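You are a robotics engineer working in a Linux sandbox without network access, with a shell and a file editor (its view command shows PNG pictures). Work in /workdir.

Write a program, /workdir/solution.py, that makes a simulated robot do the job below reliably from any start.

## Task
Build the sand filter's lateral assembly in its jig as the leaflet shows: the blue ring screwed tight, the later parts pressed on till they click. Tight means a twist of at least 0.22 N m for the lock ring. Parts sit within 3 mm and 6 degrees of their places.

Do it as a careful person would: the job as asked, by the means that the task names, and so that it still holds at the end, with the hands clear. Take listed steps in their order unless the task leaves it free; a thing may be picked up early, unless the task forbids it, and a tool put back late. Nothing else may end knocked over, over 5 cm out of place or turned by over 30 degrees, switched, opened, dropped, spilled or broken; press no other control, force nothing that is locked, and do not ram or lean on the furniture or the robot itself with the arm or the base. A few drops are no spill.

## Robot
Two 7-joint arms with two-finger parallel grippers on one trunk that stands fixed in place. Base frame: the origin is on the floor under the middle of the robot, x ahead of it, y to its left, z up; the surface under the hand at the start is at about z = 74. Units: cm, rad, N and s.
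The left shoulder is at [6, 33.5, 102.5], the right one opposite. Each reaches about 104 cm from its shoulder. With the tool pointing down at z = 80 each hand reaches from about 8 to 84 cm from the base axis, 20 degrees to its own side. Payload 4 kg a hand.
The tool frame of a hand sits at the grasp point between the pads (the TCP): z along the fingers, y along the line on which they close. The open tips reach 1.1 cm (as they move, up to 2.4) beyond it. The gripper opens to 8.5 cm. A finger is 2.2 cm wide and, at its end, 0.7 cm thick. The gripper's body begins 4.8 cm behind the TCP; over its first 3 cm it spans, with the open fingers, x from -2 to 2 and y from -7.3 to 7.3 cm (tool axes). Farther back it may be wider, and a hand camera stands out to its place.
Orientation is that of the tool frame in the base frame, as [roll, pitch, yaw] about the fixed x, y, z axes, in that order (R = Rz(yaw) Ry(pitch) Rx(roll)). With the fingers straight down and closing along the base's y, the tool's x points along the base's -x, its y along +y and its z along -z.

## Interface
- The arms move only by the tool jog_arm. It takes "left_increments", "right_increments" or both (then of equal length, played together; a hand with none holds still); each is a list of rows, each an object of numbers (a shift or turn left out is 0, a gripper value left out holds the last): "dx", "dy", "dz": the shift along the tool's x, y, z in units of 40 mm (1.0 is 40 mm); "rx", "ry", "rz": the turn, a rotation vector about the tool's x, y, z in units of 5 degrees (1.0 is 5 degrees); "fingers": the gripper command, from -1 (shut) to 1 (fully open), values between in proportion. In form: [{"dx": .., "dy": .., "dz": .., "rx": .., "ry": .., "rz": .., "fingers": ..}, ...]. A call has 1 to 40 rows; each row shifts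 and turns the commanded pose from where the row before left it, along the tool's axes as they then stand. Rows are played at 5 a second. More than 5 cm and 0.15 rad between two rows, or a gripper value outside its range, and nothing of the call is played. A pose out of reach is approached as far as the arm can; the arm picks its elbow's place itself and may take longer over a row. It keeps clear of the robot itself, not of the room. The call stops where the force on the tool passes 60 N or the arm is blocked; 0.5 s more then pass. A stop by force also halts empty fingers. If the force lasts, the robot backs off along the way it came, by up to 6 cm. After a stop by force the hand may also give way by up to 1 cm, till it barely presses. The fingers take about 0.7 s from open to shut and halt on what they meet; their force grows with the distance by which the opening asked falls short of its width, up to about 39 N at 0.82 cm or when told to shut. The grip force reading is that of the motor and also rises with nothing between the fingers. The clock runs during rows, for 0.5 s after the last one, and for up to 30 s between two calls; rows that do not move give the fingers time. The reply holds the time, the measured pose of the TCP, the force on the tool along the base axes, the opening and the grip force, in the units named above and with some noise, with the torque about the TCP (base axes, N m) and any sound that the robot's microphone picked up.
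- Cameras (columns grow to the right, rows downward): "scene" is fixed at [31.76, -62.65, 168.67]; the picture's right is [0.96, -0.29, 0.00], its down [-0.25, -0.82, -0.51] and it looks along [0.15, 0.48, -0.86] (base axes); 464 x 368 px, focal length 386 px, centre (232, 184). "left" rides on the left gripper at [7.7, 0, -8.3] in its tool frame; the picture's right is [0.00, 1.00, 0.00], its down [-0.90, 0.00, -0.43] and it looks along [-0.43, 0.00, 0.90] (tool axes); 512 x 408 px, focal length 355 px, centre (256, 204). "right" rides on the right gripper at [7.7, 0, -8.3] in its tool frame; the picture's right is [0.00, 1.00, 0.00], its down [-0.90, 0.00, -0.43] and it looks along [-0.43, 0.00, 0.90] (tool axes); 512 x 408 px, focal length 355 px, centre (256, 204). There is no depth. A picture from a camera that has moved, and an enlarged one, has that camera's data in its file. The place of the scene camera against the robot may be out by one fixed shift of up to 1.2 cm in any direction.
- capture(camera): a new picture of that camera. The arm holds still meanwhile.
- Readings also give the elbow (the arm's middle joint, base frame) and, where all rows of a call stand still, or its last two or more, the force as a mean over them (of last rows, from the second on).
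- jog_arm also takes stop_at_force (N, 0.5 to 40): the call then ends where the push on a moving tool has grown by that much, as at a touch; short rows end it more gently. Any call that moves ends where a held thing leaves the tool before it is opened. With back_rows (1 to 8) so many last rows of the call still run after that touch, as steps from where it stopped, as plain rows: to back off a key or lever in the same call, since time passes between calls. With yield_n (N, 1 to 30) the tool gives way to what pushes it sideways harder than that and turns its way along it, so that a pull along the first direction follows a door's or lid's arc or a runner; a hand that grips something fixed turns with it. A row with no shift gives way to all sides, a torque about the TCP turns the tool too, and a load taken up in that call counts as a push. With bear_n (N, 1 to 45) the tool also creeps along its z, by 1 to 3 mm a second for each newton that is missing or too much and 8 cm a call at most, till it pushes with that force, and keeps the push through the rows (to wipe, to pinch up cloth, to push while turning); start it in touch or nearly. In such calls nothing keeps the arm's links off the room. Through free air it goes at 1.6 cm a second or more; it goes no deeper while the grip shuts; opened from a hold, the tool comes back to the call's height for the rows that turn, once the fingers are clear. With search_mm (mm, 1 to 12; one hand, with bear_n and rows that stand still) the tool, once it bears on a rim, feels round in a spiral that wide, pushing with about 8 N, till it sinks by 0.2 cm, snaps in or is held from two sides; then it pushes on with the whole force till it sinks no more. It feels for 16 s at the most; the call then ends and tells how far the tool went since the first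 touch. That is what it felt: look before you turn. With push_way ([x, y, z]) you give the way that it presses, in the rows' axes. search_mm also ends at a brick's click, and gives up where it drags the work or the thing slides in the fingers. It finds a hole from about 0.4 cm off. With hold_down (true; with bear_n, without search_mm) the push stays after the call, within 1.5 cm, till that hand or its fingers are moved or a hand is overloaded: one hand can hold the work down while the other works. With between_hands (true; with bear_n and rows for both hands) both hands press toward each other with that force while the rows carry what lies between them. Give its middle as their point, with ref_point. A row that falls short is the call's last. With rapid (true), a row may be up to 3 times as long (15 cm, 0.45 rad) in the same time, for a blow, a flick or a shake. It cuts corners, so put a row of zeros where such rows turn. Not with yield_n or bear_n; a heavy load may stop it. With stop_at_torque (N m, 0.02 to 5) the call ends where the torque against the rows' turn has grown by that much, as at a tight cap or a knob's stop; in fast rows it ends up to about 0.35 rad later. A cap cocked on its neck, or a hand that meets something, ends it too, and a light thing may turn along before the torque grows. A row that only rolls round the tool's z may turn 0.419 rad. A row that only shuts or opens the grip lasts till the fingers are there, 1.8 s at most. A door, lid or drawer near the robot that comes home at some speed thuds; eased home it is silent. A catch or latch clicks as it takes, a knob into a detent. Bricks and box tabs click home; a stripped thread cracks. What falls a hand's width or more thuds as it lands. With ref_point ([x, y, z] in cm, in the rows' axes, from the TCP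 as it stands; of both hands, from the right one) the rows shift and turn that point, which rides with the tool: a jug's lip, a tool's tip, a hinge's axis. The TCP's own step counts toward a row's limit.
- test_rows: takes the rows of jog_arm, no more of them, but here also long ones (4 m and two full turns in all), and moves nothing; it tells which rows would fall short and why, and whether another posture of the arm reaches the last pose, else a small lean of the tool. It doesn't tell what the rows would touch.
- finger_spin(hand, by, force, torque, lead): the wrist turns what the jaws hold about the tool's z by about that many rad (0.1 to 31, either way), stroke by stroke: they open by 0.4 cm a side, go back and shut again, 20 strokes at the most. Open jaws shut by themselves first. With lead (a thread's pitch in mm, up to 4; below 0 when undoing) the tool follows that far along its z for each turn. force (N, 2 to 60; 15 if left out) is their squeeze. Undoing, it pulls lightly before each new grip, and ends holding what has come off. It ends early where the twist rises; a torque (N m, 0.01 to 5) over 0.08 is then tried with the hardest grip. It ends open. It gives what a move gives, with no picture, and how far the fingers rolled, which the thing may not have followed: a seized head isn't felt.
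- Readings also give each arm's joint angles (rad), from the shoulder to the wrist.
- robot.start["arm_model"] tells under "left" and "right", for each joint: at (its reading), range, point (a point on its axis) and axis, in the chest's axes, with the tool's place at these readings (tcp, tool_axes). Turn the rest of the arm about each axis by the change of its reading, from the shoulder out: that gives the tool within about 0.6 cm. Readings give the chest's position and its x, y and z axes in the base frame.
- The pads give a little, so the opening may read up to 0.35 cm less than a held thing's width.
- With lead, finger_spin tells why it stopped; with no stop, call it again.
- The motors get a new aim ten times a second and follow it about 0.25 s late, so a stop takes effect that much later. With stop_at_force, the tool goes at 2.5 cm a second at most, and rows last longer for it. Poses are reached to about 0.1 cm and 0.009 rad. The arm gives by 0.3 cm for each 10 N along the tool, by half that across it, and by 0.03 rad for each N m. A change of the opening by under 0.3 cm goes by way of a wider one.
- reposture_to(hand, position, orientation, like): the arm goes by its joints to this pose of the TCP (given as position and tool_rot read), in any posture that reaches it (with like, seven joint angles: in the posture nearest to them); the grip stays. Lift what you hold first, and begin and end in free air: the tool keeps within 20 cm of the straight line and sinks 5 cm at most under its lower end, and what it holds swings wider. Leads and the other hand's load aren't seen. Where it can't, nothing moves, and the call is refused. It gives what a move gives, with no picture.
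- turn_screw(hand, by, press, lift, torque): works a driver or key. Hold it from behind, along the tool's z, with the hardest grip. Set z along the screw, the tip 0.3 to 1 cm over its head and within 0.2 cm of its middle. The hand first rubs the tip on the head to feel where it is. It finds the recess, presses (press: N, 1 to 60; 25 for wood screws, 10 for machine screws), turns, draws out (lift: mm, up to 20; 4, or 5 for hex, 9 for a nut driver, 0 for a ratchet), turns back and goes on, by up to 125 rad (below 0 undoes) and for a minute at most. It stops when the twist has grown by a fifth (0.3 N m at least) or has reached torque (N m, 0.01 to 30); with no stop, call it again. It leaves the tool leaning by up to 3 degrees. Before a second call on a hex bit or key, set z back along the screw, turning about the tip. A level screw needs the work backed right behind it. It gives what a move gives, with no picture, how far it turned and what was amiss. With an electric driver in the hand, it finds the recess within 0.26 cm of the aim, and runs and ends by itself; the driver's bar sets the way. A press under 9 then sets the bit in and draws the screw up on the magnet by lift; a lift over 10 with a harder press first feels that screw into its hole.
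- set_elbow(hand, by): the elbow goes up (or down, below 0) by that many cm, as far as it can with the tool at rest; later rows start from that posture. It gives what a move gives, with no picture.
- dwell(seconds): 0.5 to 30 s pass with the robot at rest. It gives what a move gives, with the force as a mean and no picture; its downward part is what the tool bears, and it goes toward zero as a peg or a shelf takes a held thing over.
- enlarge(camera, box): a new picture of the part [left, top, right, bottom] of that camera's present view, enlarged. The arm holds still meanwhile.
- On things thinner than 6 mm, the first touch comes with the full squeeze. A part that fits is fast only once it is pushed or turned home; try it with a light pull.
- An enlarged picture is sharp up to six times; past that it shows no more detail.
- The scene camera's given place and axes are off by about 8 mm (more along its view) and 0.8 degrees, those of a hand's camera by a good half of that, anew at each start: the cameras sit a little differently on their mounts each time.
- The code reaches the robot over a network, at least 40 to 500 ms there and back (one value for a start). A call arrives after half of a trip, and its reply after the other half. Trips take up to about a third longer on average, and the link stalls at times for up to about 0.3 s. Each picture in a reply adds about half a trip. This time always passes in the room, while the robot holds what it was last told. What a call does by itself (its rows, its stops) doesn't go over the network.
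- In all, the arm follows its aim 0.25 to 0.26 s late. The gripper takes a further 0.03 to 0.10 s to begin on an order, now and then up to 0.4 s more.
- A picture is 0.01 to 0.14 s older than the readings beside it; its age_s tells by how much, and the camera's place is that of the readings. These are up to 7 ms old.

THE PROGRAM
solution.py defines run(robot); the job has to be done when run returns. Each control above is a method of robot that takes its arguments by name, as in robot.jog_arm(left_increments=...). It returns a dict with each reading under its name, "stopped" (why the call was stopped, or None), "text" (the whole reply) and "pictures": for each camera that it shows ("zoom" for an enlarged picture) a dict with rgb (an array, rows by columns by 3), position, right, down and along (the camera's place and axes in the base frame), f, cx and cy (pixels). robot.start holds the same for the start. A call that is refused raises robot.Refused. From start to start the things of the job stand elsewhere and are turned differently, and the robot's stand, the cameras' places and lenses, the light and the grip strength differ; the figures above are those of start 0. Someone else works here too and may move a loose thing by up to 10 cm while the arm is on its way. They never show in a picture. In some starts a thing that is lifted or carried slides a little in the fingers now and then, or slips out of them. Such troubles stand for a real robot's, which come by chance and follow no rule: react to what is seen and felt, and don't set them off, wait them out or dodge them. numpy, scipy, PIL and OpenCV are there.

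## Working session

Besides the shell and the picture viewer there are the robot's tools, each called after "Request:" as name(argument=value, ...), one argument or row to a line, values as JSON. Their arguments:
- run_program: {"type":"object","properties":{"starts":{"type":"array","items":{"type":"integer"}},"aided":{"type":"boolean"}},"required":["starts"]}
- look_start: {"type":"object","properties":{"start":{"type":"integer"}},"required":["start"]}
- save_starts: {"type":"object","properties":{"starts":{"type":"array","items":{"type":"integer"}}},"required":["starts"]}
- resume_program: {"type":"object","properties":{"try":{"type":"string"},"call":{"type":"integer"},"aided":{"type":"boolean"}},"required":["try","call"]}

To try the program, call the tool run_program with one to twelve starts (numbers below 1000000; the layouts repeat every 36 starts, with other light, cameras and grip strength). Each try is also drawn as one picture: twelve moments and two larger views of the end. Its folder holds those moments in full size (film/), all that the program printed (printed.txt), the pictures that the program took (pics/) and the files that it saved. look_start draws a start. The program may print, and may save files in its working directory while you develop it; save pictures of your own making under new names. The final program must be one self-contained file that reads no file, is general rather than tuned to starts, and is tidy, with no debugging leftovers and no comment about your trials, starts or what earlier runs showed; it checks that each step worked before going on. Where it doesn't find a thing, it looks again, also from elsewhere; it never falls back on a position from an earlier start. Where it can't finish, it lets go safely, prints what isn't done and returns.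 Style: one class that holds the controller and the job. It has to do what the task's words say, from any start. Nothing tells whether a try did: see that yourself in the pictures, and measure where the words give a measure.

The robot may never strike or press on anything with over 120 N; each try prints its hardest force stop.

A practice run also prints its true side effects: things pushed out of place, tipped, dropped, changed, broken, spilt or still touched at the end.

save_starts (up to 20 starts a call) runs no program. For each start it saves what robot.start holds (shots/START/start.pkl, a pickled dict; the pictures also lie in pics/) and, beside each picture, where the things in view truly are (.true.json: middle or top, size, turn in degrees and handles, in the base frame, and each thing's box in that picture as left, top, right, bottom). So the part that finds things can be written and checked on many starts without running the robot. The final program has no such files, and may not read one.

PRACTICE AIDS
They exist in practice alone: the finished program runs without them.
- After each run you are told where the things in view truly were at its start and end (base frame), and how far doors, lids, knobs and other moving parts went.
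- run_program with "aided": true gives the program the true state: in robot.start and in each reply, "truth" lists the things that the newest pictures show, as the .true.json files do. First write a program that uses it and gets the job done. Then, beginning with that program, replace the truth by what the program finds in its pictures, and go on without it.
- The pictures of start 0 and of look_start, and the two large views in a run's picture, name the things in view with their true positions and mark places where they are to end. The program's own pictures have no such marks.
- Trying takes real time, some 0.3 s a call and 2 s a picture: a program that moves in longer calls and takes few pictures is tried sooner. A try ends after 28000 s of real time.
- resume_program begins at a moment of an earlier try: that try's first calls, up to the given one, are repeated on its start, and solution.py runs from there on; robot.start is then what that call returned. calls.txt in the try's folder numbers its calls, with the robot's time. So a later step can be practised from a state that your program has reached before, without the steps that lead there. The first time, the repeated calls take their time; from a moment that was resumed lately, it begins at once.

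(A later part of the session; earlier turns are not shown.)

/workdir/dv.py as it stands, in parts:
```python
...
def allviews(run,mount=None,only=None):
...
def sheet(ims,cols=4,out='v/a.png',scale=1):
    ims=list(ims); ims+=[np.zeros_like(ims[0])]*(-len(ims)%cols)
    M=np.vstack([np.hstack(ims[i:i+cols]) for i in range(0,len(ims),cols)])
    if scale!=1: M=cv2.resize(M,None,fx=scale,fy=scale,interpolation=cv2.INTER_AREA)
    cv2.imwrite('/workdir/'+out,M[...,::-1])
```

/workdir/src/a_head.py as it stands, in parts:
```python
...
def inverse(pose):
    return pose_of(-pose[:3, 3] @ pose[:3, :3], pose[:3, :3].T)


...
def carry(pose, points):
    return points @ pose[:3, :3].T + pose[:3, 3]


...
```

```bash
cd /workdir; grep -n "TIGHTEN" runs/019_start7/dev.txt runs/019_start9/dev.txt; awk '/TIGHTEN/{f=1} f' runs/019_start7/dev.txt | cut -c1-220 | head -70
```

```text
runs/019_start7/dev.txt:399:[271  747] TIGHTEN True
runs/019_start9/dev.txt:350:[230  637] TIGHTEN True
[271  747] TIGHTEN True
[271  747] TAKE air bleed tube right (62.41,-28.31,82.15) cost 0.7 tilt 0/0 -> (3.70,0.00,4.90)
[274  759]   obs 0.06 (62.42,-28.28,82.19)  lk 0.85 0.85  err(0.02,-0.08,0.19)
[275  761]   settle 1 0.21 0.1
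[277  764]   obs 0.27 (62.29,-28.34,82.11)  lk 0.84 0.84  err(-0.11,-0.14,0.11)
[279  768]   took True w 1.18
[281  771]   hold 0.22 (-0.17,0.01,6.11) (-0.01,0.01,-1.00)  lk 0.86  err(-0.02,-0.11,-0.06)
[283  773]   hold 0.39 (-0.39,-0.04,6.29) (-0.02,0.01,-1.00)  lk 0.77  err(-0.17,-0.27,-0.21)
[285  774]   hold 0.23 (-0.26,0.01,6.24) (-0.01,0.01,-1.00)  lk 0.74  err(-0.06,-0.21,-0.15)
[287  776]   hold 2.82 (-1.75,0.11,6.36) (0.20,-0.01,-0.98)  lk 0.78  err(-0.97,-1.45,-0.26)
[288  776]     ~ jog_arm  right joints allow a turn about the tool's z of: [4.363, -2.443] | stopped in row 13 (right hand): the force on the tool changed by as much as was asked; the commanded pose now lies on the row's
[288  780]   lower False (0.16,-0.01,4.27)
[291  787]   hold 5.16 (-4.14,0.06,5.54) (0.59,-0.01,-0.81)  lk 0.77  err(-2.38,-3.28,-0.33)
[293  790]   hold 0.13 (-4.13,0.08,5.64) (0.58,-0.00,-0.81)  lk 0.77  err(-2.08,-2.95,-2.10)
[297  797]   settle 3 0.2 0.09
[299  802]     ~ jog_arm search right joints allow a turn about the tool's z of: [5.585, -1.047] | the right tool went since the first touch: [-0.06, -0.09, -4.53] | stopped in row 2 (right hand): it sank and bears again
[299  806]   lower False (-0.16,-0.10,-5.65)
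[302  813]   hold 1.91 (-5.04,0.09,5.23) (0.69,-0.00,-0.72)  lk 0.73  err(-3.39,-4.78,-3.66)
[304  816]   hold 1.29 (-5.17,0.12,6.43) (0.71,-0.02,-0.71)  lk 0.76  err(-2.63,-3.75,-5.38)
[306  818]   hold 0.18 (-5.11,0.11,6.29) (0.71,-0.02,-0.70)  lk 0.72  err(-2.66,-3.70,-5.31)
[308  820]   hold 0.36 (-5.36,0.13,6.52) (0.72,-0.02,-0.69)  lk 0.78  err(-2.66,-3.55,-5.71)
[311  825]   settle 2 0.11 0.03
[313  830]     ~ jog_arm search right joints allow a turn about the tool's z of: [6.109, -0.873] | the right tool went since the first touch: [-0.76, -0.3, -1.18]
[313  844]   lower False (-0.76,-0.30,-8.49)
[314  849]   PUT False
[314  849]   PUT_AWAY
[316  857]   hold 0.37 (-5.16,0.17,6.37) (0.72,0.01,-0.69)  lk 0.68  err(-0.02,5.99,3.07)
[318  859]   hold 2.49 (-6.20,0.08,5.89) (0.86,-0.01,-0.52)  lk 0.64  err(-0.14,6.81,3.03)
[320  864]   hold 1.47 (-6.73,0.11,6.80) (0.90,-0.01,-0.43)  lk 0.72  err(0.00,8.34,0.80)
[322  866]   hold 3.27 (-7.73,0.06,5.54) (0.98,0.01,-0.18)  lk 0.77  err(-0.01,8.38,1.22)
[323  866]     ~ jog_arm  right joints allow a turn about the tool's z of: [1.571, -4.538] | stopped in row 3 (right hand): the force on the tool changed by as much as was asked; the commanded pose now lies on the row's 
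[323  868]   lower False (-0.12,-0.35,4.61)
[326  872]   obs None (69.52,9.83,81.21)  lk 0.00  err(-0.28,14.43,6.71)
[326  872]   FIND_AGAIN air bleed tube (69.52,9.83,81.21)
[330  884]   stock shie(37,34,75.5) cup(61,-47,76.5) scre(32,-43,75.3) stan(72,-43,83.6) tube(70,-5,74.7)
[330  884]   PUT False
[330  884] TAKE air bleed tube right (69.76,-4.65,74.66) cost 9.1 tilt 45/45 -> (3.70,0.00,4.90)
[332  896]   obs 0.36 (69.75,-4.72,74.63)  lk 0.95 0.95  err(-0.05,-0.12,0.13)
[333  897]   settle 1 0.84 0.16
[334  897]   obs 0.08 (69.75,-4.71,74.66)  lk 0.94 0.94  err(-0.05,-0.11,0.16)
[336  902]   settle 1 0.14 0.07
[337  902]   obs 0.11 (69.74,-4.65,74.69)  lk 0.94 0.94  err(-0.06,-0.05,0.19)
[340  907]   took False w 2.5
[340  907] TAKE air bleed tube right (69.74,-4.65,74.69) cost 9.0 tilt 11/75 -> (3.70,0.00,4.90)
[342  916]   obs 0.29 (69.76,-4.38,74.73)  lk 0.99 0.99  err(0.06,0.02,0.23)
[344  919]   settle 2 0.28 0.11
[345  919]   obs 0.15 (69.75,-4.38,74.77)  lk 1.00 1.00  err(0.05,0.02,0.27)
[348  925]   settle 2 0.24 0.06
[349  925]   obs 0.19 (69.71,-4.32,74.87)  lk 0.99 0.99  err(0.01,0.08,0.37)
[352  935]   took False w 2.48
[352  935] TAKE air bleed tube right (69.71,-4.32,74.87) cost 9.2 tilt 43/45 -> (3.70,0.00,4.90)
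[355  950]   obs 0.54 (70.04,-4.67,74.66)  lk 1.00 0.67  err(0.04,-0.37,0.16)
[356  951]   settle 1 0.51 0.11
[357  951]   obs 0.21 (70.04,-4.48,74.59)  lk 0.94 0.63  err(0.04,-0.18,0.09)
[358  952]   settle 1 0.28 0.13
[360  957]   settle 1 0.26 0.1
[361  957]   obs None (70.04,-4.48,74.59)  lk 0.74 0.00  err(0.04,-0.18,0.09)
[362  959]   took False w 2.48
[362  959] TAKE air bleed tube right (70.04,-4.48,74.59) cost 10.5 tilt 15/75 -> (3.70,0.00,4.90)
[364  968]   obs 0.08 (70.02,-4.43,74.59)  lk 0.92 0.92  err(0.02,-0.13,0.09)
[365  970]   settle 1 0.28 0.13
[367  973]   obs 0.11 (70.03,-4.36,74.55)  lk 0.94 0.74  err(0.03,-0.06,0.05)
[369  977]   took True w 1.09
[372  988]   hold 0.29 (-5.10,-0.08,3.82) (0.97,0.01,-0.23)  lk 0.78  err(-0.04,0.01,-0.20)
[374  990]   hold 0.29 (-4.87,-0.07,3.72) (0.97,0.00,-0.24)  lk 0.89  err(0.02,-0.06,0.07)
[376  991]   hold 1.43 (-5.22,-0.08,3.23) (0.99,0.01,-0.11)  lk 0.92  err(0.25,-0.51,-0.14)
[378  993]   hold 0.35 (-5.16,-0.06,3.34) (0.99,0.01,-0.15)  lk 0.84  err(0.27,-0.40,-0.14)
[380  998]   settle 1 0.07 0.06
[381  998]     ~ jog_arm  right joints allow a turn about the tool's z of: [5.76, -0.349] | stopped in row 9 (right hand): the force on the tool changed by as much as was asked; the commanded pose now lies on the row's l
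[382 1000]     ~ jog_arm search right joints allow a turn about the tool's z of: [5.76, -0.175] | the right tool went since the first touch: [-0.23, -0.15, -0.54] | stopped in row 2 (right hand): the held thing left the 
```

```bash
cd /workdir && awk '/TIGHTEN/{f=1} f' runs/019_start9/dev.txt | cut -c1-220 | head -70; cat t12.py; cat t13.py
```

```text
[230  637] TIGHTEN True
[230  637] TAKE air bleed tube right (72.55,-15.39,82.11) cost 0.9 tilt 10/10 -> (3.70,0.00,4.90)
[233  648]   obs 0.29 (72.46,-15.51,82.03)  lk 0.73 0.73  err(-0.04,-0.11,0.03)
[234  650]   settle 1 0.15 0.06
[235  650]   obs 0.15 (72.38,-15.53,81.96)  lk 0.64 0.64  err(-0.12,-0.13,-0.04)
[237  654]   settle 1 0.15 0.05
[238  654]   obs 0.15 (72.34,-15.60,81.98)  lk 0.69 0.69  err(-0.16,-0.20,-0.02)
[240  658]   took True w 1.18
[242  662]   hold 0.67 (-0.37,0.07,6.04) (0.13,-0.00,-0.99)  lk 0.88  err(0.14,0.05,-0.03)
[244  663]   hold 0.26 (-0.47,0.08,6.00) (0.15,-0.00,-0.99)  lk 0.82  err(0.06,-0.05,0.05)
[246  664]   hold 0.05 (-0.47,0.03,6.01) (0.15,-0.00,-0.99)  lk 0.85  err(0.06,-0.03,0.02)
[248  669]   settle 1 0.09 0.07
[249  669]     ~ jog_arm  right joints allow a turn about the tool's z of: [4.014, -3.665] | stopped in row 6 (right hand): the force on the tool changed by as much as was asked; the commanded pose now lies on the row's 
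[250  671]     ~ jog_arm search right joints allow a turn about the tool's z of: [4.189, -3.665] | the right tool went since the first touch: [0.13, 0.01, -2.12] | heard: snap | stopped in row 2 (right hand): it sank and
[250  677]   lower True (0.07,0.04,-2.03)
[253  680]   obs None (46.00,4.67,81.41)  lk 0.55 0.10  err(0.20,0.27,-1.99)
[257  689]   inspect air bleed tube False was 0.76 (45.78,4.51,82.12) (0.03,-0.01,1.00)  lk 0.30 0.19 0.14  err(-0.02,0.11,-1.28)
[257  689]   FIND_AGAIN air bleed tube (45.78,4.51,82.12)
[265  706]   inspect air bleed tube False was 0.51 (45.85,4.43,83.59) (-0.00,0.00,1.00)  lk 0.52 0.42 0.40  err(0.05,0.03,0.19)
[265  706]   stock shie(40,49,75.1) cup(38,-35,76.5) stan(68,2,83.5) scre(69,-33,75.4)
[265  706] SURVEY
[287  751]   inspect air bleed tube True was 0.53 (45.85,4.51,83.53) (0.00,-0.01,1.00)  lk 0.55 0.41 0.37  err(0.05,0.11,0.13)
[287  751]   stock shie(40,49,75.1) cup(38,-35,76.5) stan(68,2,83.5) scre(69,-33,75.4) tube(46,5,83.5)
[287  751]   PUT False
[287  751] TAKE air bleed tube right (45.85,4.51,83.53) cost 0.0 tilt 0/0 -> (3.70,0.00,4.90)
[289  764]   obs 0.2 (45.87,4.43,83.52)  lk 0.78 0.78  err(0.07,0.03,0.12)
[290  766]   settle 1 0.23 0.08
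[292  770]   settle 1 0.13 0.06
[293  770]   obs 0.25 (45.85,4.29,83.38)  lk 0.64 0.64  err(0.05,-0.11,-0.02)
[295  774]   took True w 1.24
[297  776]   hold 4.75 (-2.20,-0.01,5.65) (0.42,0.00,-0.91)  lk 0.68  err(0.42,-2.10,0.41)
[299  779]   hold 1.84 (-3.03,0.09,5.22) (0.55,-0.00,-0.84)  lk 0.83  err(0.56,-1.55,-0.02)
[301  781]   hold 0.43 (-3.17,0.10,5.14) (0.58,-0.01,-0.81)  lk 0.88  err(0.63,-1.19,-0.10)
[303  782]   hold 0.12 (-3.09,0.11,5.11) (0.59,-0.02,-0.81)  lk 0.78  err(0.63,-0.90,-0.05)
[305  787]   settle 1 0.13 0.05
[306  787]     ~ jog_arm  right joints allow a turn about the tool's z of: [5.061, -2.967] | stopped in row 11 (right hand): the force on the tool changed by as much as was asked; the commanded pose now lies on the row's
[307  790]     ~ jog_arm search right joints allow a turn about the tool's z of: [5.236, -1.047] | the right tool went since the first touch: [-1.14, 0.72, -1.37] | stopped in row 2 (right hand): it sank and bears again,
[307  798]   lower False (-1.10,0.85,0.11)
[310  804]   hold 0.51 (-2.81,0.13,4.70) (0.59,-0.01,-0.80)  lk 0.90  err(0.42,-0.17,0.08)
[312  806]   hold 0.23 (-2.65,0.08,4.68) (0.58,-0.00,-0.81)  lk 0.87  err(0.37,-0.14,0.24)
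[314  807]   hold 0.19 (-2.68,0.01,4.64) (0.59,0.01,-0.81)  lk 0.87  err(0.37,-0.18,0.22)
[316  808]   hold 0.06 (-2.70,-0.01,4.61) (0.59,0.02,-0.80)  lk 0.80  err(0.28,-0.25,0.24)
[318  813]   settle 1 0.1 0.04
[319  813]     ~ jog_arm  right joints allow a turn about the tool's z of: [5.236, -2.967] | stopped in row 13 (right hand): the force on the tool changed by as much as was asked; the commanded pose now lies on the row's
[320  816]     ~ jog_arm search right joints allow a turn about the tool's z of: [5.236, -2.967] | the right tool went since the first touch: [-0.02, 0.04, -0.13]
[320  834]   lower False (-0.05,0.14,0.68)
[323  840]   hold 0.18 (-2.67,-0.10,4.57) (0.59,0.03,-0.80)  lk 0.81  err(0.21,-0.14,0.20)
[325  841]   hold 0.05 (-2.69,-0.10,4.54) (0.60,0.03,-0.80)  lk 0.83  err(0.18,-0.13,0.24)
[329  848]   settle 3 0.1 0.06
[330  848]     ~ jog_arm  right joints allow a turn about the tool's z of: [5.236, -2.967] | stopped in row 13 (right hand): the force on the tool changed by as much as was asked; the commanded pose now lies on the row's
[331  851]     ~ jog_arm search right joints allow a turn about the tool's z of: [5.236, -2.967] | the right tool went since the first touch: [0.04, -0.04, -0.13]
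[331  869]   lower False (-0.04,0.08,0.66)
[332  874]   PUT False
[332  874]   PUT_AWAY
[333  879]   UNTANGLE [1.45, 1.306, 0.92, 0.967, 0.031, 0.675, 1.915] 
[335  886]   UNTANGLE [1.454, 1.3, 0.937, 0.96, -0.007, 0.698, 1.93] 
[336  889]   TRAVEL SHORT (58.86,26.87,115.44) (59.07,25.25,82.19) [1.318, 1.0, 0.878, 0.456, 0.084, 1.225, 2.18]
[337  893]   UNTANGLE [1.438, 1.295, 0.909, 0.955, 0.037, 0.695, 1.92] 
[339  899]   UNTANGLE [1.445, 1.302, 0.923, 0.948, 0.017, 0.698, 1.927] 
[340  902]   TRAVEL SHORT (59.11,26.94,116.15) (59.07,25.25,82.19) [1.323, 0.998, 0.909, 0.459, 0.066, 1.211, 2.183]
[341  906]   UNTANGLE [1.454, 1.293, 0.929, 0.983, 0.007, 0.677, 1.939] 
[343  913]   UNTANGLE [1.449, 1.302, 0.934, 0.967, 0.002, 0.686, 1.937] 
[344  915]   TRAVEL SHORT (59.51,26.47,116.03) (59.07,25.25,82.19) [1.281, 1.009, 0.86, 0.391, 0.077, 1.271, 2.21]
[345  919]   UNTANGLE [1.45, 1.299, 0.925, 0.977, 0.026, 0.672, 1.916] 
[347  926]   UNTANGLE [1.442, 1.293, 0.902, 0.965, 0.049, 0.681, 1.913] 
[348  928]   TRAVEL SHORT (59.36,26.37,115.98) (59.07,25.25,82.19) [1.302, 0.998, 0.88, 0.435, 0.075, 1.241, 2.21]
[348  928]   PUT False
[349  932]   UNTANGLE [1.407, 1.333, 0.897, 0.824, 0.01, 0.709, 1.84] 
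[351  939]   UNTANGLE [1.422, 1.333, 0.923, 0.86, -0.01, 0.682, 1.841] 
[352  942]   TRAVEL SHORT (59.26,29.94,116.06) (59.32,29.18,82.19) [1.353, 1.0, 0.941, 0.52, 0.024, 1.072, 2.042]
from dv import *
for run in sys.argv[1:]:
    d,L=load(run); last=None; out=[]
    for n,name,kw,r in L:
        for t in r.get('truth') or []:
            if t['name']=='filter hub':
                c=(tuple(np.round(t['centre'],1)),round(t.get('turn',t.get('turned',0)) or 0))
                if last is None or np.linalg.norm(np.subtract(c[0],last[0]))>0.15 or abs(c[1]-last[1])>1: out.append((n,c)); last=c
    print(run,out)
print([t for t in L[0][3]['truth']][:1])
from dv import *
def path(run,n):
    d,L=load(run); prev=[e for e in L if e[0]<n and 'left_position' in e[3]][-1][3]; e=[e for e in L if e[0]==n][0]
    for h in SIDE:
        rows=e[2].get(h+'_increments')
        if not rows: continue
        T=tool_of(prev,h); out=[T]
        for r in rows:
            T=T@pose_of(np.array([r['dx'],r['dy'],r['dz']])*4,turn(np.radians(np.array([r['rx'],r['ry'],r['rz']])*5))); out.append(T)
        return out,e[3]
if __name__=='__main__':
  for n in sys.argv[2:]:
    P,r=path(sys.argv[1],int(n)); print(n,' '.join('(%.1f,%.1f,%.1f)'%tuple(p[:3,3]) for p in P)); print(r['text'][-200:])
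```

```bash
cd /workdir && grep -n "UNTANGLE\|TRAVEL SHORT" runs/019_start*/dev.txt | awk -F: '{print $1}' | uniq -c; grep -B6 -A12 -m1 "UNTANGLE" runs/019_start1/dev.txt | cut -c1-200; grep "TRAVEL SHORT" runs/019_start1/dev.txt | cut -c1-200; python3 t12.py 019_start7 019_start9 | cut -c1-900
```

```text
     36 runs/019_start1/dev.txt
      1 runs/019_start12/dev.txt
      6 runs/019_start7/dev.txt
      1 runs/019_start8/dev.txt
     18 runs/019_start9/dev.txt
[272  789]   settle 3 0.1 0.09
[273  789]     ~ jog_arm  right joints allow a turn about the tool's z of: [5.411, -1.745] | stopped in row 8 (right hand): the force on the tool changed by as much as was asked; the commanded pose no
[274  792]     ~ jog_arm search right joints allow a turn about the tool's z of: [5.411, -1.745] | the right tool went since the first touch: [0.04, -0.07, -0.42]
[274  809]   lower False (0.07,0.01,1.53)
[275  814]   PUT False
[275  814]   PUT_AWAY
[276  820]   UNTANGLE [0.536, 1.576, -1.351, 0.038, -0.23, 0.939, 2.129] s far as the arm can: row 24 (row 24: joint 4 at its end (1 is at the shoulder); short by 2.9 cm and 0.07 rad)
[278  825]   UNTANGLE [0.548, 1.508, -1.415, 0.019, -0.187, 0.935, 2.126] as far as the arm can: row 3 (row 3: joint 4 at its end (1 is at the shoulder); short by 3.1 cm and 0.105 rad)
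[279  829]   TRAVEL SHORT (70.50,35.51,114.95) (75.24,41.75,81.97) [0.552, 1.461, -1.534, 0.019, -0.084, 0.923, 2.124]
[280  831]   UNTANGLE [0.553, 1.466, -1.536, 0.019, -0.086, 0.92, 2.115] as far as the arm can: row 3 (row 3: joint 4 at its end (1 is at the shoulder); short by 3.2 cm and 0.105 rad)
[282  834]   UNTANGLE [0.552, 1.443, -1.529, 0.031, -0.087, 0.904, 2.094] as far as the arm can: row 3 (row 3: joint 4 at its end (1 is at the shoulder); short by 3.2 cm and 0.105 rad)
[283  835]   TRAVEL SHORT (70.34,35.57,117.84) (75.24,41.75,81.97) [0.557, 1.428, -1.525, 0.021, -0.086, 0.906, 2.086]
[284  838]   UNTANGLE [0.559, 1.429, -1.529, 0.019, -0.089, 0.902, 2.093] as far as the arm can: row 3 (row 3: joint 4 at its end (1 is at the shoulder); short by 3.5 cm and 0.105 rad)
[286  840]   UNTANGLE [0.55, 1.433, -1.527, 0.044, -0.093, 0.888, 2.087] as far as the arm can: row 3 (row 3: joint 4 at its end (1 is at the shoulder); short by 3.3 cm and 0.105 rad)
[287  842]   TRAVEL SHORT (70.30,35.75,118.05) (75.24,41.75,81.97) [0.56, 1.426, -1.524, 0.019, -0.089, 0.899, 2.079]
[288  844]   UNTANGLE [0.555, 1.435, -1.532, 0.033, -0.099, 0.888, 2.094] as far as the arm can: row 3 (row 3: joint 4 at its end (1 is at the shoulder); short by 3.3 cm and 0.105 rad)
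[290  847]   UNTANGLE [0.555, 1.435, -1.529, 0.037, -0.099, 0.883, 2.075] as far as the arm can: row 3 (row 3: joint 4 at its end (1 is at the shoulder); short by 3.2 cm and 0.087 rad)
[291  848]   TRAVEL SHORT (70.26,35.96,117.98) (75.24,41.75,81.97) [0.56, 1.429, -1.525, 0.028, -0.098, 0.888, 2.068]
[291  848]   PUT False
[279  829]   TRAVEL SHORT (70.50,35.51,114.95) (75.24,41.75,81.97) [0.552, 1.461, -1.534, 0.019, -0.084, 0.923, 2.124]
[283  835]   TRAVEL SHORT (70.34,35.57,117.84) (75.24,41.75,81.97) [0.557, 1.428, -1.525, 0.021, -0.086, 0.906, 2.086]
[287  842]   TRAVEL SHORT (70.30,35.75,118.05) (75.24,41.75,81.97) [0.56, 1.426, -1.524, 0.019, -0.089, 0.899, 2.079]
[291  848]   TRAVEL SHORT (70.26,35.96,117.98) (75.24,41.75,81.97) [0.56, 1.429, -1.525, 0.028, -0.098, 0.888, 2.068]
[295  854]   TRAVEL SHORT (70.26,36.20,118.00) (74.50,46.50,81.97) [0.567, 1.428, -1.52, 0.019, -0.098, 0.883, 2.056]
[299  860]   TRAVEL SHORT (70.22,36.44,117.95) (74.50,46.50,81.97) [0.572, 1.428, -1.517, 0.019, -0.098, 0.876, 2.037]
[303  866]   TRAVEL SHORT (70.22,36.69,117.95) (74.50,46.50,81.97) [0.576, 1.431, -1.522, 0.019, -0.105, 0.867, 2.039]
[307  872]   TRAVEL SHORT (70.14,36.96,117.98) (74.50,46.50,81.97) [0.581, 1.429, -1.517, 0.019, -0.103, 0.859, 2.018]
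[311  879]   TRAVEL SHORT (69.98,37.36,118.08) (73.02,50.76,81.97) [0.588, 1.428, -1.511, 0.019, -0.105, 0.846, 2.009]
[315  885]   TRAVEL SHORT (69.86,37.82,118.02) (73.02,50.76,81.97) [0.595, 1.428, -1.506, 0.019, -0.105, 0.834, 1.99]
[319  891]   TRAVEL SHORT (69.75,38.08,117.92) (73.02,50.76,81.97) [0.6, 1.433, -1.515, 0.019, -0.113, 0.827, 2.002]
[323  897]   TRAVEL SHORT (69.63,38.34,117.94) (73.02,50.76,81.97) [0.604, 1.431, -1.51, 0.019, -0.113, 0.82, 1.993]
019_start7 [(19, ((np.float64(49.5), np.float64(-5.5), np.float64(78.5)), 0)), (456, ((np.float64(48.6), np.float64(-5.8), np.float64(81.1)), 0)), (457, ((np.float64(47.3), np.float64(-6.7), np.float64(87.2)), 0)), (459, ((np.float64(48.0), np.float64(-6.6), np.float64(88.0)), 0)), (461, ((np.float64(48.0), np.float64(-6.6), np.float64(87.8)), 0)), (463, ((np.float64(48.2), np.float64(-6.4), np.float64(87.8)), 0)), (465, ((np.float64(48.1), np.float64(-6.5), np.float64(81.7)), 0)), (467, ((np.float64(48.0), np.float64(-6.8), np.float64(79.6)), 0)), (468, ((np.float64(47.9), np.float64(-6.9), np.float64(79.1)), 0)), (469, ((np.float64(47.2), np.float64(-7.0), np.float64(88.6)), 0)), (470, ((np.float64(48.3), np.float64(-6.6), np.float64(87.9)), 0)), (472, ((np.float64(48.1), np.float64(-6.5), np.float64(88.0)), 0)), (474, ((np.float64(47.5), np.float64(-6.8), np.float64(88.1)), 0)), (476,
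019_start9 [(0, ((np.float64(49.5), np.float64(4.5), np.float64(78.5)), 0)), (295, ((np.float64(48.8), np.float64(4.4), np.float64(81.2)), 0)), (296, ((np.float64(48.8), np.float64(4.3), np.float64(87.8)), 0)), (298, ((np.float64(48.4), np.float64(5.1), np.float64(87.8)), 0)), (300, ((np.float64(48.4), np.float64(5.5), np.float64(87.8)), 0)), (302, ((np.float64(48.3), np.float64(5.3), np.float64(87.8)), 0)), (304, ((np.float64(48.2), np.float64(5.0), np.float64(81.6)), 0)), (305, ((np.float64(48.3), np.float64(4.9), np.float64(81.5)), 0)), (306, ((np.float64(48.4), np.float64(4.8), np.float64(79.6)), 0)), (307, ((np.float64(48.2), np.float64(4.4), np.float64(79.0)), 0)), (308, ((np.float64(47.5), np.float64(4.9), np.float64(88.3)), 0)), (309, ((np.float64(48.7), np.float64(3.7), np.float64(88.2)), 0)), (311, ((np.float64(48.6), np.float64(4.0), np.float64(87.8)), 0)), (313, ((np.float64(
[{'name': 'slotted lateral', 'centre': [35.8, 17.5, 75.2], 'size': [10.9, 2.6, 2.6], 'yaw': 70.0, 'tilt': 1, 'foot_top_z': [73.9, 76.6]}]
```

```bash
cd /workdir && cat dv.py; cat lg.py; for r in runs/019_start*; do echo == $r; grep -c "FIND_AGAIN" $r/dev.txt; grep "FIND_AGAIN\|PUT False\|took False\|PUT_AWAY\|lower False" $r/dev.txt | awk '{ $1="";$2=""; print }' | cut -c1-30 | sed 's/(.*//' | sort | uniq -c | tr '\n' ';'; echo; done
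```

```text
import pickle,glob,sys,os,time,json
for f in sorted(glob.glob('/workdir/src/*.py')):
    pass
exec(''.join(open(f).read() for f in sorted(glob.glob('/workdir/src/*.py'))))
np.set_printoptions(precision=3,suppress=True,linewidth=220)
def load(run):
    d=glob.glob(f'/workdir/runs/{run:03d}_*')[0] if isinstance(run,int) else '/workdir/runs/'+run
    L=[]
    with open(d+'/log.pkl','rb') as f:
        while True:
            try: L.append(pickle.load(f))
            except Exception: break
    fs=sorted((f for f in glob.glob(d+'/pics/*.png') if not os.path.basename(f).startswith('000')),key=lambda f:int(os.path.basename(f).split('_')[0]))
    it=iter(fs)
    for n,name,kw,r in L[1:]:
        if name in('capture','enlarge'): r['file']=next(it,None)
    return d,L
def pic(d,n,r):
    (k,p),=r['pictures'].items()
    p=dict(p); p['rgb']=cv2.imread(r['file'])[...,::-1].copy(); return p
def tool_of(r,h): return pose_of(r[h+'_position'],Rotation.from_euler('xyz',r[h+'_tool_rot']).as_matrix())
def allviews(run,mount=None,only=None):
    d,L=load(run); st=L[0][3]; last=st; out=[]
    tint={h:table_tint([st['pictures'][h]['rgb']]) for h in SIDE}
    for n,name,kw,r in L[1:]:
        if name in('capture','enlarge'):
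            h=kw['camera']
            if h=='scene' or (only and n not in only): continue
            v=make_view(pic(d,n,r),(mount or {}).get(h,np.eye(4)),tint[h],tool_of(last,h),last[h+'_gripper_width']); v.hand=h; v.n=n; v.zoom=name=='enlarge'; v.truth=r.get('truth'); out.append(v)
        elif name!='refused' and 'left_position' in r: last=r
    return out
def draw(kind,pose,view,im=None):
    im=view.rgb.copy() if im is None else im
    for pts,n,c in edges(kind,pose,view):
        px=project(view,carry(pose,pts)); off,ok=edge_offsets(view,px,n,c,max(2,0.1*pixels_per_cm(view,pose[:3,3])))
        for p,o,k in zip(px,off,ok):
            cv2.circle(im,tuple(np.round(p*16).astype(int).tolist()),10,(0,255,0) if k and abs(o)<max(.8,.05*pixels_per_cm(view,pose[:3,3])) else (255,0,255),-1,shift=4)
    return im
def sheet(ims,cols=4,out='v/a.png',scale=1):
    ims=list(ims); ims+=[np.zeros_like(ims[0])]*(-len(ims)%cols)
    M=np.vstack([np.hstack(ims[i:i+cols]) for i in range(0,len(ims),cols)])
    if scale!=1: M=cv2.resize(M,None,fx=scale,fy=scale,interpolation=cv2.INTER_AREA)
    cv2.imwrite('/workdir/'+out,M[...,::-1])
import sys,glob,re
# lg.py run_start [from_call [to_call]] [-v]
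v='-v' in sys.argv; a=[x for x in sys.argv[1:] if x!='-v']
f=glob.glob(f'runs/{a[0]}/dev.txt')[0]; lo=int(a[1]) if len(a)>1 else 0; hi=int(a[2]) if len(a)>2 else 1e9; last=None; n=0
for l in open(f):
    m=re.match(r'\[ *(\d+)',l)
    if m: n=int(m.group(1))
    if not lo<=n<=hi: continue
    l=re.sub(r"(left|right) joints allow a turn about the tool's z of: \[[^\]]*\] \|?",'',l.rstrip())
    l=re.sub(r"stopped in row (\d+) \(\w+ hand\): the force on the tool changed by as much.*",r'touch@\1',l).replace('tool went since the first touch','went').replace('jog_arm','')
    l=re.sub(r' +',' ',l); l=re.sub(r'(?<![0-9])0\.','.',l)
    if l==last: continue
    last=l
    if not v:
        if re.search(r'obs (\.\d+) .*lk (\.[6-9]|1)',l) or re.search(r'hold \.[0-2].*lk (\.[7-9]|1)',l) or re.search(r'settle \d \S+ \.[01]',l) or 'took True' in l or 'sits True' in l or 'lower True' in l or 'PUT True' in l or re.search(r'~ (heard: snap \| )?touch@',l): continue
    print(l[:230])
== runs/019_start1
3
      2   FIND_AGAIN air bleed tube ;      1   FIND_AGAIN lateral ;      5   PUT False;      1   PUT_AWAY;      3   lower False ;      2   took False w 2.46;      3   took False w 2.48;      1   took False w 2.49;      1   took False w 2.53;      1   took False w 8.52;
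== runs/019_start12
1
      1   FIND_AGAIN lateral ;      1   PUT False;
== runs/019_start13
0
      1   lower False ;
== runs/019_start14
0

== runs/019_start16
2
      2   FIND_AGAIN air bleed tube ;      1   took False w 8.5;      1   took False w 8.51;
== runs/019_start3
1
      1   FIND_AGAIN hub cover ;      1   took False w 6.76;      1   took False w 8.52;
== runs/019_start4
0

== runs/019_start5
1
      1   254] lower False ;      1   FIND_AGAIN lateral ;      2   PUT False;      1   PUT_AWAY;      4   lower False ;
== runs/019_start6
2
      1   FIND_AGAIN air bleed tube ;      1   FIND_AGAIN lateral ;      3   PUT False;      2   PUT_AWAY;      7   lower False ;      2   took False w 2.48;      1   took False w 8.51;
== runs/019_start7
7
      6   FIND_AGAIN air bleed tube ;      1   FIND_AGAIN lateral ;     10   PUT False;      4   PUT_AWAY;     14   lower False ;      2   took False w 2.48;      1   took False w 2.5;      1   took False w 8.52;
== runs/019_start8
1
      1   FIND_AGAIN lateral ;      1   PUT False;
== runs/019_start9
2
      2   FIND_AGAIN air bleed tube ;      4   PUT False;      1   PUT_AWAY;      3   lower False ;      8   took False w 2.53;
```

```bash
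cd /workdir && t(){ n=$(grep TIGHTEN runs/019_start$1/dev.txt | sed 's/^\[ *//; s/ .*//'); python3 lg.py 019_start$1 $n $2 -v | grep -v "UNTANGLE\|TRAVEL SHORT\|settle" | cut -c1-170; }; t 1 440
```

```text
[242 690] inspect lock ring True was .89 (54.55,4.61,81.39) (-.00,-.00,1.00) lk .99 err(.05,.11,-.01)
[242 690] sits True (.00,.02,.03) .1
[242 690] TIGHTEN True
[242 690] TAKE air bleed tube right (68.71,-18.15,82.09) cost .7 tilt 0/0 -> (3.70,.00,4.90)
[245 705] obs .15 (68.77,-18.12,82.07) lk .89 .89 err(.07,.08,.07)
[248 710] obs .19 (68.79,-18.23,82.01) lk .95 .95 err(.09,-.03,.01)
[250 714] took True w 1.21
[252 718] hold .11 (-.09,.05,6.10) (.01,-.00,-1.00) lk .86 err(.18,-.02,-.11)
[255 723] ~ touch@6
[256 725] ~ search the right went: [.03, -.02, -.38]
[256 743] lower False (.08,.09,2.12)
[259 749] hold .14 (-.04,-.02,6.12) (.01,.01,-1.00) lk .85 err(.11,-.00,-.56)
[262 754] ~ touch@8
[263 756] ~ search the right went: [-.02, -.05, -.38]
[263 774] lower False (.00,.05,1.73)
[266 780] hold .48 (-.25,-.01,5.90) (-.02,.02,-1.00) lk .76 err(.35,-.14,-.63)
[268 782] hold .04 (-.23,-.04,5.90) (-.02,.02,-1.00) lk .79 err(.34,-.17,-.73)
[273 789] ~ touch@8
[274 792] ~ search the right went: [.04, -.07, -.42]
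[274 809] lower False (.07,.01,1.53)
[275 814] PUT False
[275 814] PUT_AWAY
[291 848] PUT False
[307 872] PUT False
[323 897] PUT False
[326 909] ~ heard: thud, thud
[328 913] obs None (70.33,44.05,93.46) lk .21 err(-4.77,9.95,18.96)
[328 913] FIND_AGAIN air bleed tube (70.33,44.05,93.46)
[333 928] stock shie(41,45,75.4) cup(59,-35,76.5) stan(67,-33,83.5) scre(73,-33,75.3) tube(75,34,74.5)
[333 928] TAKE air bleed tube left (75.15,34.13,74.55) cost 40.5 tilt 23/90 -> (3.70,.00,4.90)
[335 940] obs .61 (75.15,34.23,74.49) lk .83 .83 err(.05,.13,-.01)
[337 942] obs .09 (75.14,34.19,74.51) lk .85 .85 err(.04,.09,.01)
[338 942] ~ touch@13
[339 946] obs .29 (75.13,34.27,74.53) lk .80 .77 err(.03,.17,.03)
[342 951] took False w 2.46
[342 951] TAKE air bleed tube left (75.13,34.27,74.53) cost 39.2 tilt 27/75 -> (3.70,.00,4.90)
[345 966] obs None (75.13,34.27,74.53) lk .61 -.48 err(-1.57,-.43,.03)
[345 966] FIND_AGAIN air bleed tube (75.13,34.27,74.53)
[349 977] stock shie(41,45,75.4) cup(59,-35,76.5) stan(67,-33,83.5) scre(73,-33,75.3) tube(77,35,74.6)
[349 977] took False w 8.52
[349 977] TAKE air bleed tube left (76.74,34.74,74.56) cost 56.7 tilt 23/90 -> (3.70,.00,4.90)
[351 988] obs .15 (76.72,34.70,74.57) lk .88 .88 err(.02,.00,.07)
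[353 989] ~ touch@12
[354 994] took False w 2.53
[354 994] TAKE air bleed tube left (76.72,34.70,74.57) cost 56.0 tilt 39/30 -> (-20.75,-43.39,-3.90)
[356 1004] obs .15 (76.67,34.73,74.55) lk .86 .86 err(-.03,.03,.05)
[357 1004] ~ touch@12
[358 1008] obs .15 (76.69,34.71,74.67) lk .93 .93 err(-.01,.01,.17)
[361 1014] took False w 2.48
[361 1014] TAKE air bleed tube left (76.69,34.71,74.67) cost 55.4 tilt 25/75 -> (3.70,.00,4.90)
[364 1030] obs .35 (76.69,35.00,74.68) lk .82 .82 err(-.11,.20,.18)
[366 1031] obs .11 (76.67,35.00,74.68) lk .97 .97 err(-.13,.20,.18)
[368 1035] obs .15 (76.62,35.13,74.66) lk .95 .95 err(-.18,.33,.16)
[371 1040] took False w 2.46
[371 1040] TAKE air bleed tube left (76.62,35.13,74.66) cost 53.6 tilt 30/15 -> (-20.75,-43.39,-3.90)
[373 1051] obs .94 (76.91,35.65,74.62) lk .85 .85 err(-.29,.65,.12)
[375 1052] obs .04 (76.94,35.63,74.61) lk .88 .83 err(-.26,.63,.11)
[377 1056] obs .26 (76.97,35.51,74.65) lk .91 .85 err(-.23,.51,.15)
[380 1062] took False w 2.48
[380 1062] TAKE air bleed tube left (76.97,35.51,74.65) cost 68.5 tilt 39/30 -> (-20.75,-43.39,-3.90)
[382 1072] obs 1.02 (77.43,35.65,74.62) lk .94 .94 err(-.27,.45,.12)
[384 1074] obs .25 (77.55,35.46,74.57) lk .91 .91 err(-.15,.26,.07)
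[386 1076] ~ touch@13
[387 1081] took False w 2.48
[387 1081] TAKE air bleed tube left (77.55,35.46,74.57) cost 71.0 tilt 23/90 -> (3.70,.00,4.90)
[390 1096] obs .34 (77.79,35.25,74.56) lk .82 .82 err(.09,.05,.06)
[392 1097] obs .11 (77.75,35.21,74.60) lk .85 .85 err(.05,.01,.10)
[393 1097] ~ touch@12
[394 1101] obs .33 (77.75,35.28,74.59) lk .82 .82 err(.05,.08,.09)
[397 1106] took False w 2.49
[397 1106] TAKE air bleed tube left (77.75,35.28,74.59) cost 76.2 tilt 27/75 -> (3.70,.00,4.90)
[400 1122] obs 1.17 (78.68,35.71,74.65) lk .80 .80 err(-.12,.11,.15)
[402 1124] obs .25 (78.73,35.70,74.62) lk .81 .81 err(-.07,.10,.12)
[405 1128] obs .22 (78.68,35.85,74.62) lk .97 .97 err(-.12,.25,.12)
[407 1133] took True w 1.16
[409 1140] hold .48 (4.83,.10,3.61) (-.97,-.02,-.24) lk .92 err(.03,.08,-.11)
[411 1142] hold .08 (4.87,.08,3.57) (-.97,-.02,-.24) lk .97 err(.04,.10,-.13)
[414 1147] ~ heard: snap | touch@16
[414 1151] lower True (.00,.01,-.08)
[417 1154] obs .11 (50.81,4.53,83.38) lk .98 .98 err(.01,.13,-.02)
[417 1154] PUT True
[417 1154] TAKE standpipe right (66.64,-32.53,83.53) cost 4.9 tilt 20/20 -> (-26.17,30.36,5.01)
[420 1171] obs .35 (66.50,-32.57,83.62) lk .95 .95 err(-.10,.03,.12)
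[422 1173] obs .2 (66.44,-32.54,83.63) lk .89 .89 err(-.16,.06,.13)
[426 1179] obs .47 (66.66,-32.52,83.59) lk .68 .68 err(.06,.08,.09)
[428 1183] took True w 3.18
[430 1186] hold .12 (-2.50,-.03,9.94) (.32,.00,-.95) lk .70 err(.06,-.00,-.02)
[432 1189] ~ touch@7
[432 1191] lower True (.10,-.09,-.02)
[435 1195] obs .46 (80.65,-25.88,83.60) lk .94 .94 err(-.05,.02,.10)
[435 1195] PUT True
[435 1195] TAKE bleed screen right (73.23,-32.80,75.31) cost 1.1 tilt 10/10 -> (3.70,.00,11.70)
[437 1202] obs .11 (73.22,-32.77,75.23) lk .94 .94 err(.02,.03,-.07)
[440 1207] obs .04 (73.25,-32.78,75.24) lk .99 .99 err(.05,.02,-.06)
```

```bash
cd /workdir && t(){ n=$(grep TIGHTEN runs/019_start$1/dev.txt | sed 's/^\[ *//; s/ .*//'); python3 lg.py 019_start$1 $n $2 -v | grep -v "UNTANGLE\|TRAVEL SHORT\|settle" | cut -c1-170; }; t 6 450 | head -120; echo; python3 lg.py 019_start5 | grep -B12 -A3 "lower False" | cut -c1-170 | head -50
```

```text
[282 766] inspect lock ring True was .97 (54.54,-.55,81.32) (-.00,.00,1.00) lk 1.00 err(.04,-.05,-.08)
[282 766] sits True (-.02,-.02,-.07) .1
[282 766] TIGHTEN True
[282 766] TAKE air bleed tube right (64.08,-28.87,82.07) cost .7 tilt 2/0 -> (3.70,.00,4.90)
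[285 777] obs .08 (64.05,-28.91,82.06) lk .87 .87 err(-.05,-.31,.06)
[289 783] obs .12 (64.03,-28.97,82.12) lk .77 .77 err(-.07,-.37,.12)
[291 786] took True w 1.24
[293 790] hold .71 (-.34,-.07,5.98) (.06,.01,-1.00) lk .80 err(.01,.08,-.02)
[295 791] hold .43 (-.55,-.01,6.18) (.03,.00,-1.00) lk .76 err(-.12,.14,-.21)
[297 792] hold 4.69 (-2.85,.09,6.47) (.41,-.02,-.91) lk .77 err(-1.27,2.11,-.59)
[299 795] hold 4.81 (-4.91,.07,5.13) (.72,-.02,-.70) lk .84 err(-2.36,3.89,-1.10)
[305 806] ~ search the right went: [-1.31, .25, -2.78]
[305 823] lower False (-1.40,.21,-8.62)
[308 830] hold .31 (-4.91,.11,5.00) (.70,-.01,-.72) lk .77 err(-2.63,4.52,-4.65)
[310 831] hold .5 (-5.25,.08,5.36) (.69,-.02,-.72) lk .80 err(-2.69,4.66,-5.06)
[312 832] hold .4 (-5.27,.06,5.63) (.67,-.02,-.74) lk .77 err(-2.61,4.58,-5.19)
[314 833] hold .42 (-5.23,.14,5.85) (.65,-.03,-.76) lk .87 err(-2.68,4.43,-5.16)
[319 843] ~ search the right went: [-1.38, .08, -1.95]
[319 864] lower False (-1.45,.05,-8.50)
[322 871] hold .41 (-5.10,.28,5.58) (.66,-.05,-.75) lk .70 err(-2.84,4.62,-4.83)
[324 872] hold .58 (-5.47,.28,5.57) (.69,-.05,-.73) lk .83 err(-2.99,4.80,-5.03)
[326 874] hold .23 (-5.61,.32,5.59) (.69,-.07,-.72) lk .73 err(-2.91,4.80,-5.37)
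[328 875] hold .17 (-5.68,.32,5.63) (.71,-.07,-.70) lk .70 err(-2.87,4.71,-5.49)
[333 886] ~ search the right went: [.99, .06, -.47]
[333 906] lower False (.94,.18,-7.28)
[334 911] PUT False
[334 911] PUT_AWAY
[336 917] hold 2.28 (-4.72,.34,6.72) (.61,-.08,-.79) lk .71 err(-.78,11.23,2.09)
[338 919] hold 2.13 (-5.39,.25,5.65) (.71,-.05,-.70) lk .72 err(-1.60,10.60,4.50)
[340 921] hold 1.86 (-4.41,.08,5.77) (.60,-.03,-.80) lk .76 err(-.68,10.54,2.31)
[342 923] hold .93 (-4.02,.10,6.04) (.54,-.03,-.84) lk .77 err(-1.39,10.09,3.03)
[343 923] ~ touch@3
[343 925] lower False (-.10,.14,7.01)
[346 928] obs None (71.44,44.14,81.15) lk .60 .00 err(-2.46,8.94,6.65)
[346 928] FIND_AGAIN air bleed tube (71.44,44.14,81.15)
[351 943] stock shie(59,46,75.4) stan(75,-33,83.5) scre(39,-40,75.3) cup(73,-41,76.5) tube(74,35,75.0)
[351 943] PUT False
[351 943] TAKE air bleed tube left (74.03,35.03,74.97) cost 5.0 tilt 15/75 -> (3.70,.00,4.90)
[353 956] obs .05 (74.02,35.04,75.01) lk .98 .98 err(.12,-.16,.51)
[357 962] obs .13 (74.02,34.96,75.08) lk .98 .98 err(.12,-.24,.58)
[360 967] took False w 2.48
[360 967] TAKE air bleed tube left (74.02,34.96,75.08) cost 5.5 tilt 31/60 -> (3.70,.00,4.90)
[362 978] obs .52 (73.92,35.33,74.99) lk .84 .48 err(.02,.13,.49)
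[364 980] obs .24 (73.97,35.16,74.95) lk .85 .36 err(.07,-.04,.45)
[367 984] obs None (73.97,35.16,74.95) lk .79 .18 err(.07,-.04,.45)
[368 986] took False w 2.48
[368 986] TAKE air bleed tube left (73.97,35.16,74.95) cost 7.2 tilt 3/90 -> (3.70,.00,4.90)
[370 995] obs .12 (74.04,35.18,74.95) lk .88 .88 err(.14,-.02,.45)
[374 1000] obs .12 (74.05,35.14,74.94) lk .95 .95 err(.15,-.06,.44)
[376 1004] took True w 1.19
[379 1014] hold .26 (-4.99,-.15,2.07) (1.00,.02,.03) lk .87 err(.24,.32,-.07)
[381 1015] hold .08 (-4.96,-.14,2.08) (1.00,.02,.02) lk .93 err(.19,.34,-.04)
[386 1022] ~ touch@8
[387 1024] ~ search the left went: [-.07, .01, -.23]
[387 1041] lower False (.06,-.10,1.86)
[390 1047] hold .44 (-4.64,-.10,2.16) (1.00,.01,-.01) lk .92 err(.19,.30,.06)
[392 1048] hold .14 (-4.73,-.08,2.21) (1.00,.01,-.00) lk .92 err(.19,.20,-.00)
[397 1055] ~ touch@6
[398 1057] ~ search the left went: [.14, .11, -.6] | stopped in row 2 (left hand): it sank and bears again, or is held from two sides; the commanded pose is now the measu
[398 1062] lower False (.15,.21,1.97)
[401 1068] hold .27 (-4.72,-.05,2.35) (1.00,.00,-.02) lk .91 err(.11,.21,-.02)
[403 1070] hold .11 (-4.75,-.04,2.43) (1.00,.00,-.03) lk .93 err(.06,.15,-.07)
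[408 1076] ~ touch@6
[409 1078] ~ search the left went: [-.06, .02, -.24]
[409 1095] lower False (.03,-.02,2.30)
[410 1100] PUT False
[410 1100] PUT_AWAY
[412 1107] hold .24 (-4.69,-.04,2.48) (1.00,.00,.00) lk .93 err(.01,.25,.02)
[414 1108] hold .12 (-4.66,-.05,2.40) (1.00,.00,.01) lk .93 err(.09,.25,.11)
[419 1116] lower True (.08,-.08,-.29)
[422 1120] obs .18 (71.37,43.82,74.30) lk .61 .61 err(.07,.12,-.20)
[422 1120] PUT True
[422 1120] TAKE air bleed tube left (71.37,43.82,74.30) cost 17.4 tilt 14/75 -> (3.70,.00,4.90)
[424 1134] obs .18 (71.41,43.67,74.36) lk .93 .93 err(.11,-.03,-.14)
[426 1137] obs .31 (71.40,43.57,74.48) lk .99 .99 err(.10,-.13,-.02)
[428 1140] took True w 1.21
[430 1146] hold .28 (4.85,.09,3.54) (-.96,.01,-.26) lk .99 err(.07,-.13,-.06)
[432 1147] hold .16 (4.85,.05,3.44) (-.96,.01,-.27) lk .99 err(.07,-.04,-.05)
[434 1149] hold .08 (4.91,.06,3.45) (-.96,.01,-.26) lk .99 err(.04,-.02,-.05)
[437 1154] ~ heard: snap | touch@16
[437 1157] lower True (.03,-.02,-.01)
[440 1160] obs .04 (50.86,-.57,83.43) lk .95 .95 err(.06,-.07,.03)
[440 1160] PUT True
[440 1160] TAKE bleed screen right (39.37,-39.85,75.34) cost 1.6 tilt 10/10 -> (3.70,.00,11.70)
[443 1172] obs .08 (39.39,-39.85,75.40) lk .95 .95 err(.09,-.05,.10)
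[447 1177] obs .18 (39.32,-39.82,75.26) lk .96 .96 err(.02,-.02,-.04)
[449 1181] took True w 1.6

[ 72 209] sits False (-26.06,10.54,-1.86) 99.1
[ 72 209] sits False (-20.79,5.28,-1.85) 144.1
[ 72 209] sits False (-8.08,10.57,-1.86) 125.9
[ 72 209] sits False (1.29,-37.37,-1.17) 167.5
[ 72 209] sits False (-3.99,-32.11,-1.18) 132.5
[ 72 209] sits False (-11.43,-32.13,-1.18) 88.8
[ 72 209] sits False (-16.69,-37.40,-1.18) 45.1
[ 72 209] sits False (-16.68,-44.85,-1.17) 12.5
[ 72 209] sits False (-11.41,-50.10,-1.17) 47.5
[ 72 209] sits False (1.30,-44.82,-1.17) 134.9
[ 72 209] TAKE lateral right (41.81,-41.54,75.97) cost 1.8 tilt 3/15 -> (8.99,-3.72,-1.35)
[ 95 245] ~ search the right went: [-.16, .13, -.93] | stopped in row 2 (right hand): it sank and bears again, or is held from two sides; the commanded pose is now the me
[ 95 254] lower False (-.07,.16,.97)
[ 98 258] hold .98 (-.37,.05,2.09) (1.00,-.00,-.07) lk .73 err(.55,-.23,-.00)
[100 260] hold .32 (-.36,.08,2.22) (.99,-.01,-.11) lk .76 err(.53,-.17,-.19)
[107 269] ~ search the right went: [-.18, .07, -.9] | stopped in row 2 (right hand): it sank and bears again, or is held from two sides; the commanded pose is now the mea
[107 273] lower False (-.22,.09,.66)
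[110 278] hold .45 (-.35,.08,2.12) (1.00,-.01,-.04) lk .75 err(.59,-.19,-.17)
[112 279] hold .66 (.06,.07,1.95) (1.00,-.01,.01) lk .79 err(.14,.02,-.05)
[114 281] hold .38 (.29,.07,2.02) (1.00,-.00,.05) lk .83 err(-.07,.07,-.17)
[119 287] ~ search the right went: [-.16, .09, -1.17] | stopped in row 2 (right hand): it sank and bears again, or is held from two sides; the commanded pose is now the m
[119 292] lower False (-.12,.10,.84)
[120 295] PUT False
[120 295] PUT_AWAY
[122 302] hold .64 (.25,-.04,1.92) (.99,.01,.15) lk .70 err(.03,.21,-.15)
[124 304] hold 1.24 (-.01,-.01,1.53) (.96,.01,.29) lk .71 err(-.25,-.08,.16)
[126 307] hold .64 (.28,-.02,1.73) (.97,.01,.23) lk .71 err(.03,-.03,.04)
[131 314] lower False (.03,-.01,.58)
[134 317] obs None (58.11,37.17,75.89) lk .22 err(.01,-2.63,.59)
[134 317] FIND_AGAIN lateral (58.11,37.17,75.89)
[139 333] stock shie(44,39,75.3) cup(82,-32,76.5) stan(34,-11,83.5) scre(64,-13,75.4) tube(63,-20,82.1) ring(54,48,74.8) cove(63,24,74.8) late(44,-27,76.2) late(40,23,76.
--
[258 564] sits False (13.01,24.00,-4.85) .4
[258 564] TAKE hub cover left (62.51,23.57,74.85) cost 1.6 tilt 0/0 -> (.00,.00,1.20)
[267 589] hold .31 (-.04,.06,1.86) (-.01,.00,-1.00) lk .94 err(-.03,.05,-.01)
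[276 601] sits False (4.97,48.61,-7.52) 1.2
[276 601] TAKE lock ring left (54.47,48.19,74.77) cost .5 tilt 1/0 -> (.00,.00,3.80)
[297 639] ~ finger_spin fingers rolled: 7.994 | strokes: 4
[298 673] ~ finger_spin fingers rolled: 7.994 | strokes: 4
[299 716] ~ finger_spin fingers rolled: 2.95 | strokes: 4 | stopped: the twist at the wrist rose to the torque asked for
[304 754] inspect lock ring True was .96 (49.50,-.43,81.34) (-.00,.00,1.00) lk .99 err(-.00,.07,-.06)
[304 754] TIGHTEN True
[304 754] TAKE air bleed tube right (63.17,-20.07,82.09) cost .7 tilt 0/0 -> (3.70,.00,4.90)
[318 784] ~ search the right went: [.09, -.01, -.2]
[318 802] lower False (.13,.07,2.49)
[331 822] TAKE bleed screen right (63.71,-12.74,75.36) cost 1.0 tilt 10/10 -> (3.70,.00,11.70)
[346 847] TAKE standpipe right (33.89,-10.69,83.48) cost .2 tilt 0/0 -> (.00,.00,9.20)
[361 872] ~ search the right went: [-.01, .08, -.08] | heard: snap | stopped in row 2 (right hand): it sank and bears again, or is held from two sides; the commanded pose
```

```bash
cd /workdir && cat > t20.py <<'E'
from dv import *
ims=[]
for run,ns in (('019_start1',(252,259,266)),('019_start6',(293,295,297)),('019_start7',(281,287))):
    V=allviews(run,None,ns)
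    for v in V:
        t=[t for t in v.truth if 'bleed tube' in t['name']][0]
        print(run,v.n,t,carry(inverse(v.tool),np.array(t['centre'])))
        ims.append(v.rgb)
sheet(ims,4)
E
python3 t20.py
```

```text
019_start1 252 {'name': 'air bleed tube', 'centre': [50.9, 4.5, 93.2], 'size': [1.2, 1.2, 12.5], 'yaw': -65.0, 'tilt': 1, 'foot_top_z': [86.9, 99.4]} [ 0.07  -0.025  5.991]
019_start1 259 {'name': 'air bleed tube', 'centre': [50.7, 4.5, 93.6], 'size': [1.2, 1.2, 12.5], 'yaw': -74.0, 'tilt': 2, 'foot_top_z': [87.3, 99.8]} [ 0.068 -0.076  5.561]
019_start1 266 {'name': 'air bleed tube', 'centre': [50.7, 4.6, 93.9], 'size': [1.2, 1.2, 12.5], 'yaw': -75.0, 'tilt': 3, 'foot_top_z': [87.7, 100.2]} [ 0.137 -0.05   5.273]
019_start6 293 {'name': 'air bleed tube', 'centre': [50.9, -0.5, 92.9], 'size': [1.2, 1.2, 12.5], 'yaw': -55.0, 'tilt': 3, 'foot_top_z': [86.6, 99.1]} [-0.283 -0.018  5.96 ]
019_start6 295 {'name': 'air bleed tube', 'centre': [50.8, -0.4, 93.1], 'size': [1.2, 1.2, 12.5], 'yaw': -54.0, 'tilt': 1, 'foot_top_z': [86.8, 99.4]} [-0.351 -0.036  5.98 ]
019_start6 297 {'name': 'air bleed tube', 'centre': [50.9, -0.6, 93.3], 'size': [1.2, 1.2, 12.5], 'yaw': -54.0, 'tilt': 0, 'foot_top_z': [87.1, 99.6]} [-0.368  0.026  5.98 ]
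019_start7 281 {'name': 'air bleed tube', 'centre': [45.3, -5.4, 92.8], 'size': [1.2, 1.2, 12.5], 'yaw': -70.0, 'tilt': 1, 'foot_top_z': [86.5, 99.0]} [-0.068 -0.039  6.05 ]
019_start7 287 {'name': 'air bleed tube', 'centre': [46.2, -5.4, 93.3], 'size': [1.2, 1.2, 12.5], 'yaw': -70.0, 'tilt': 0, 'foot_top_z': [87.1, 99.6]} [-0.017  0.012  6.081]
```

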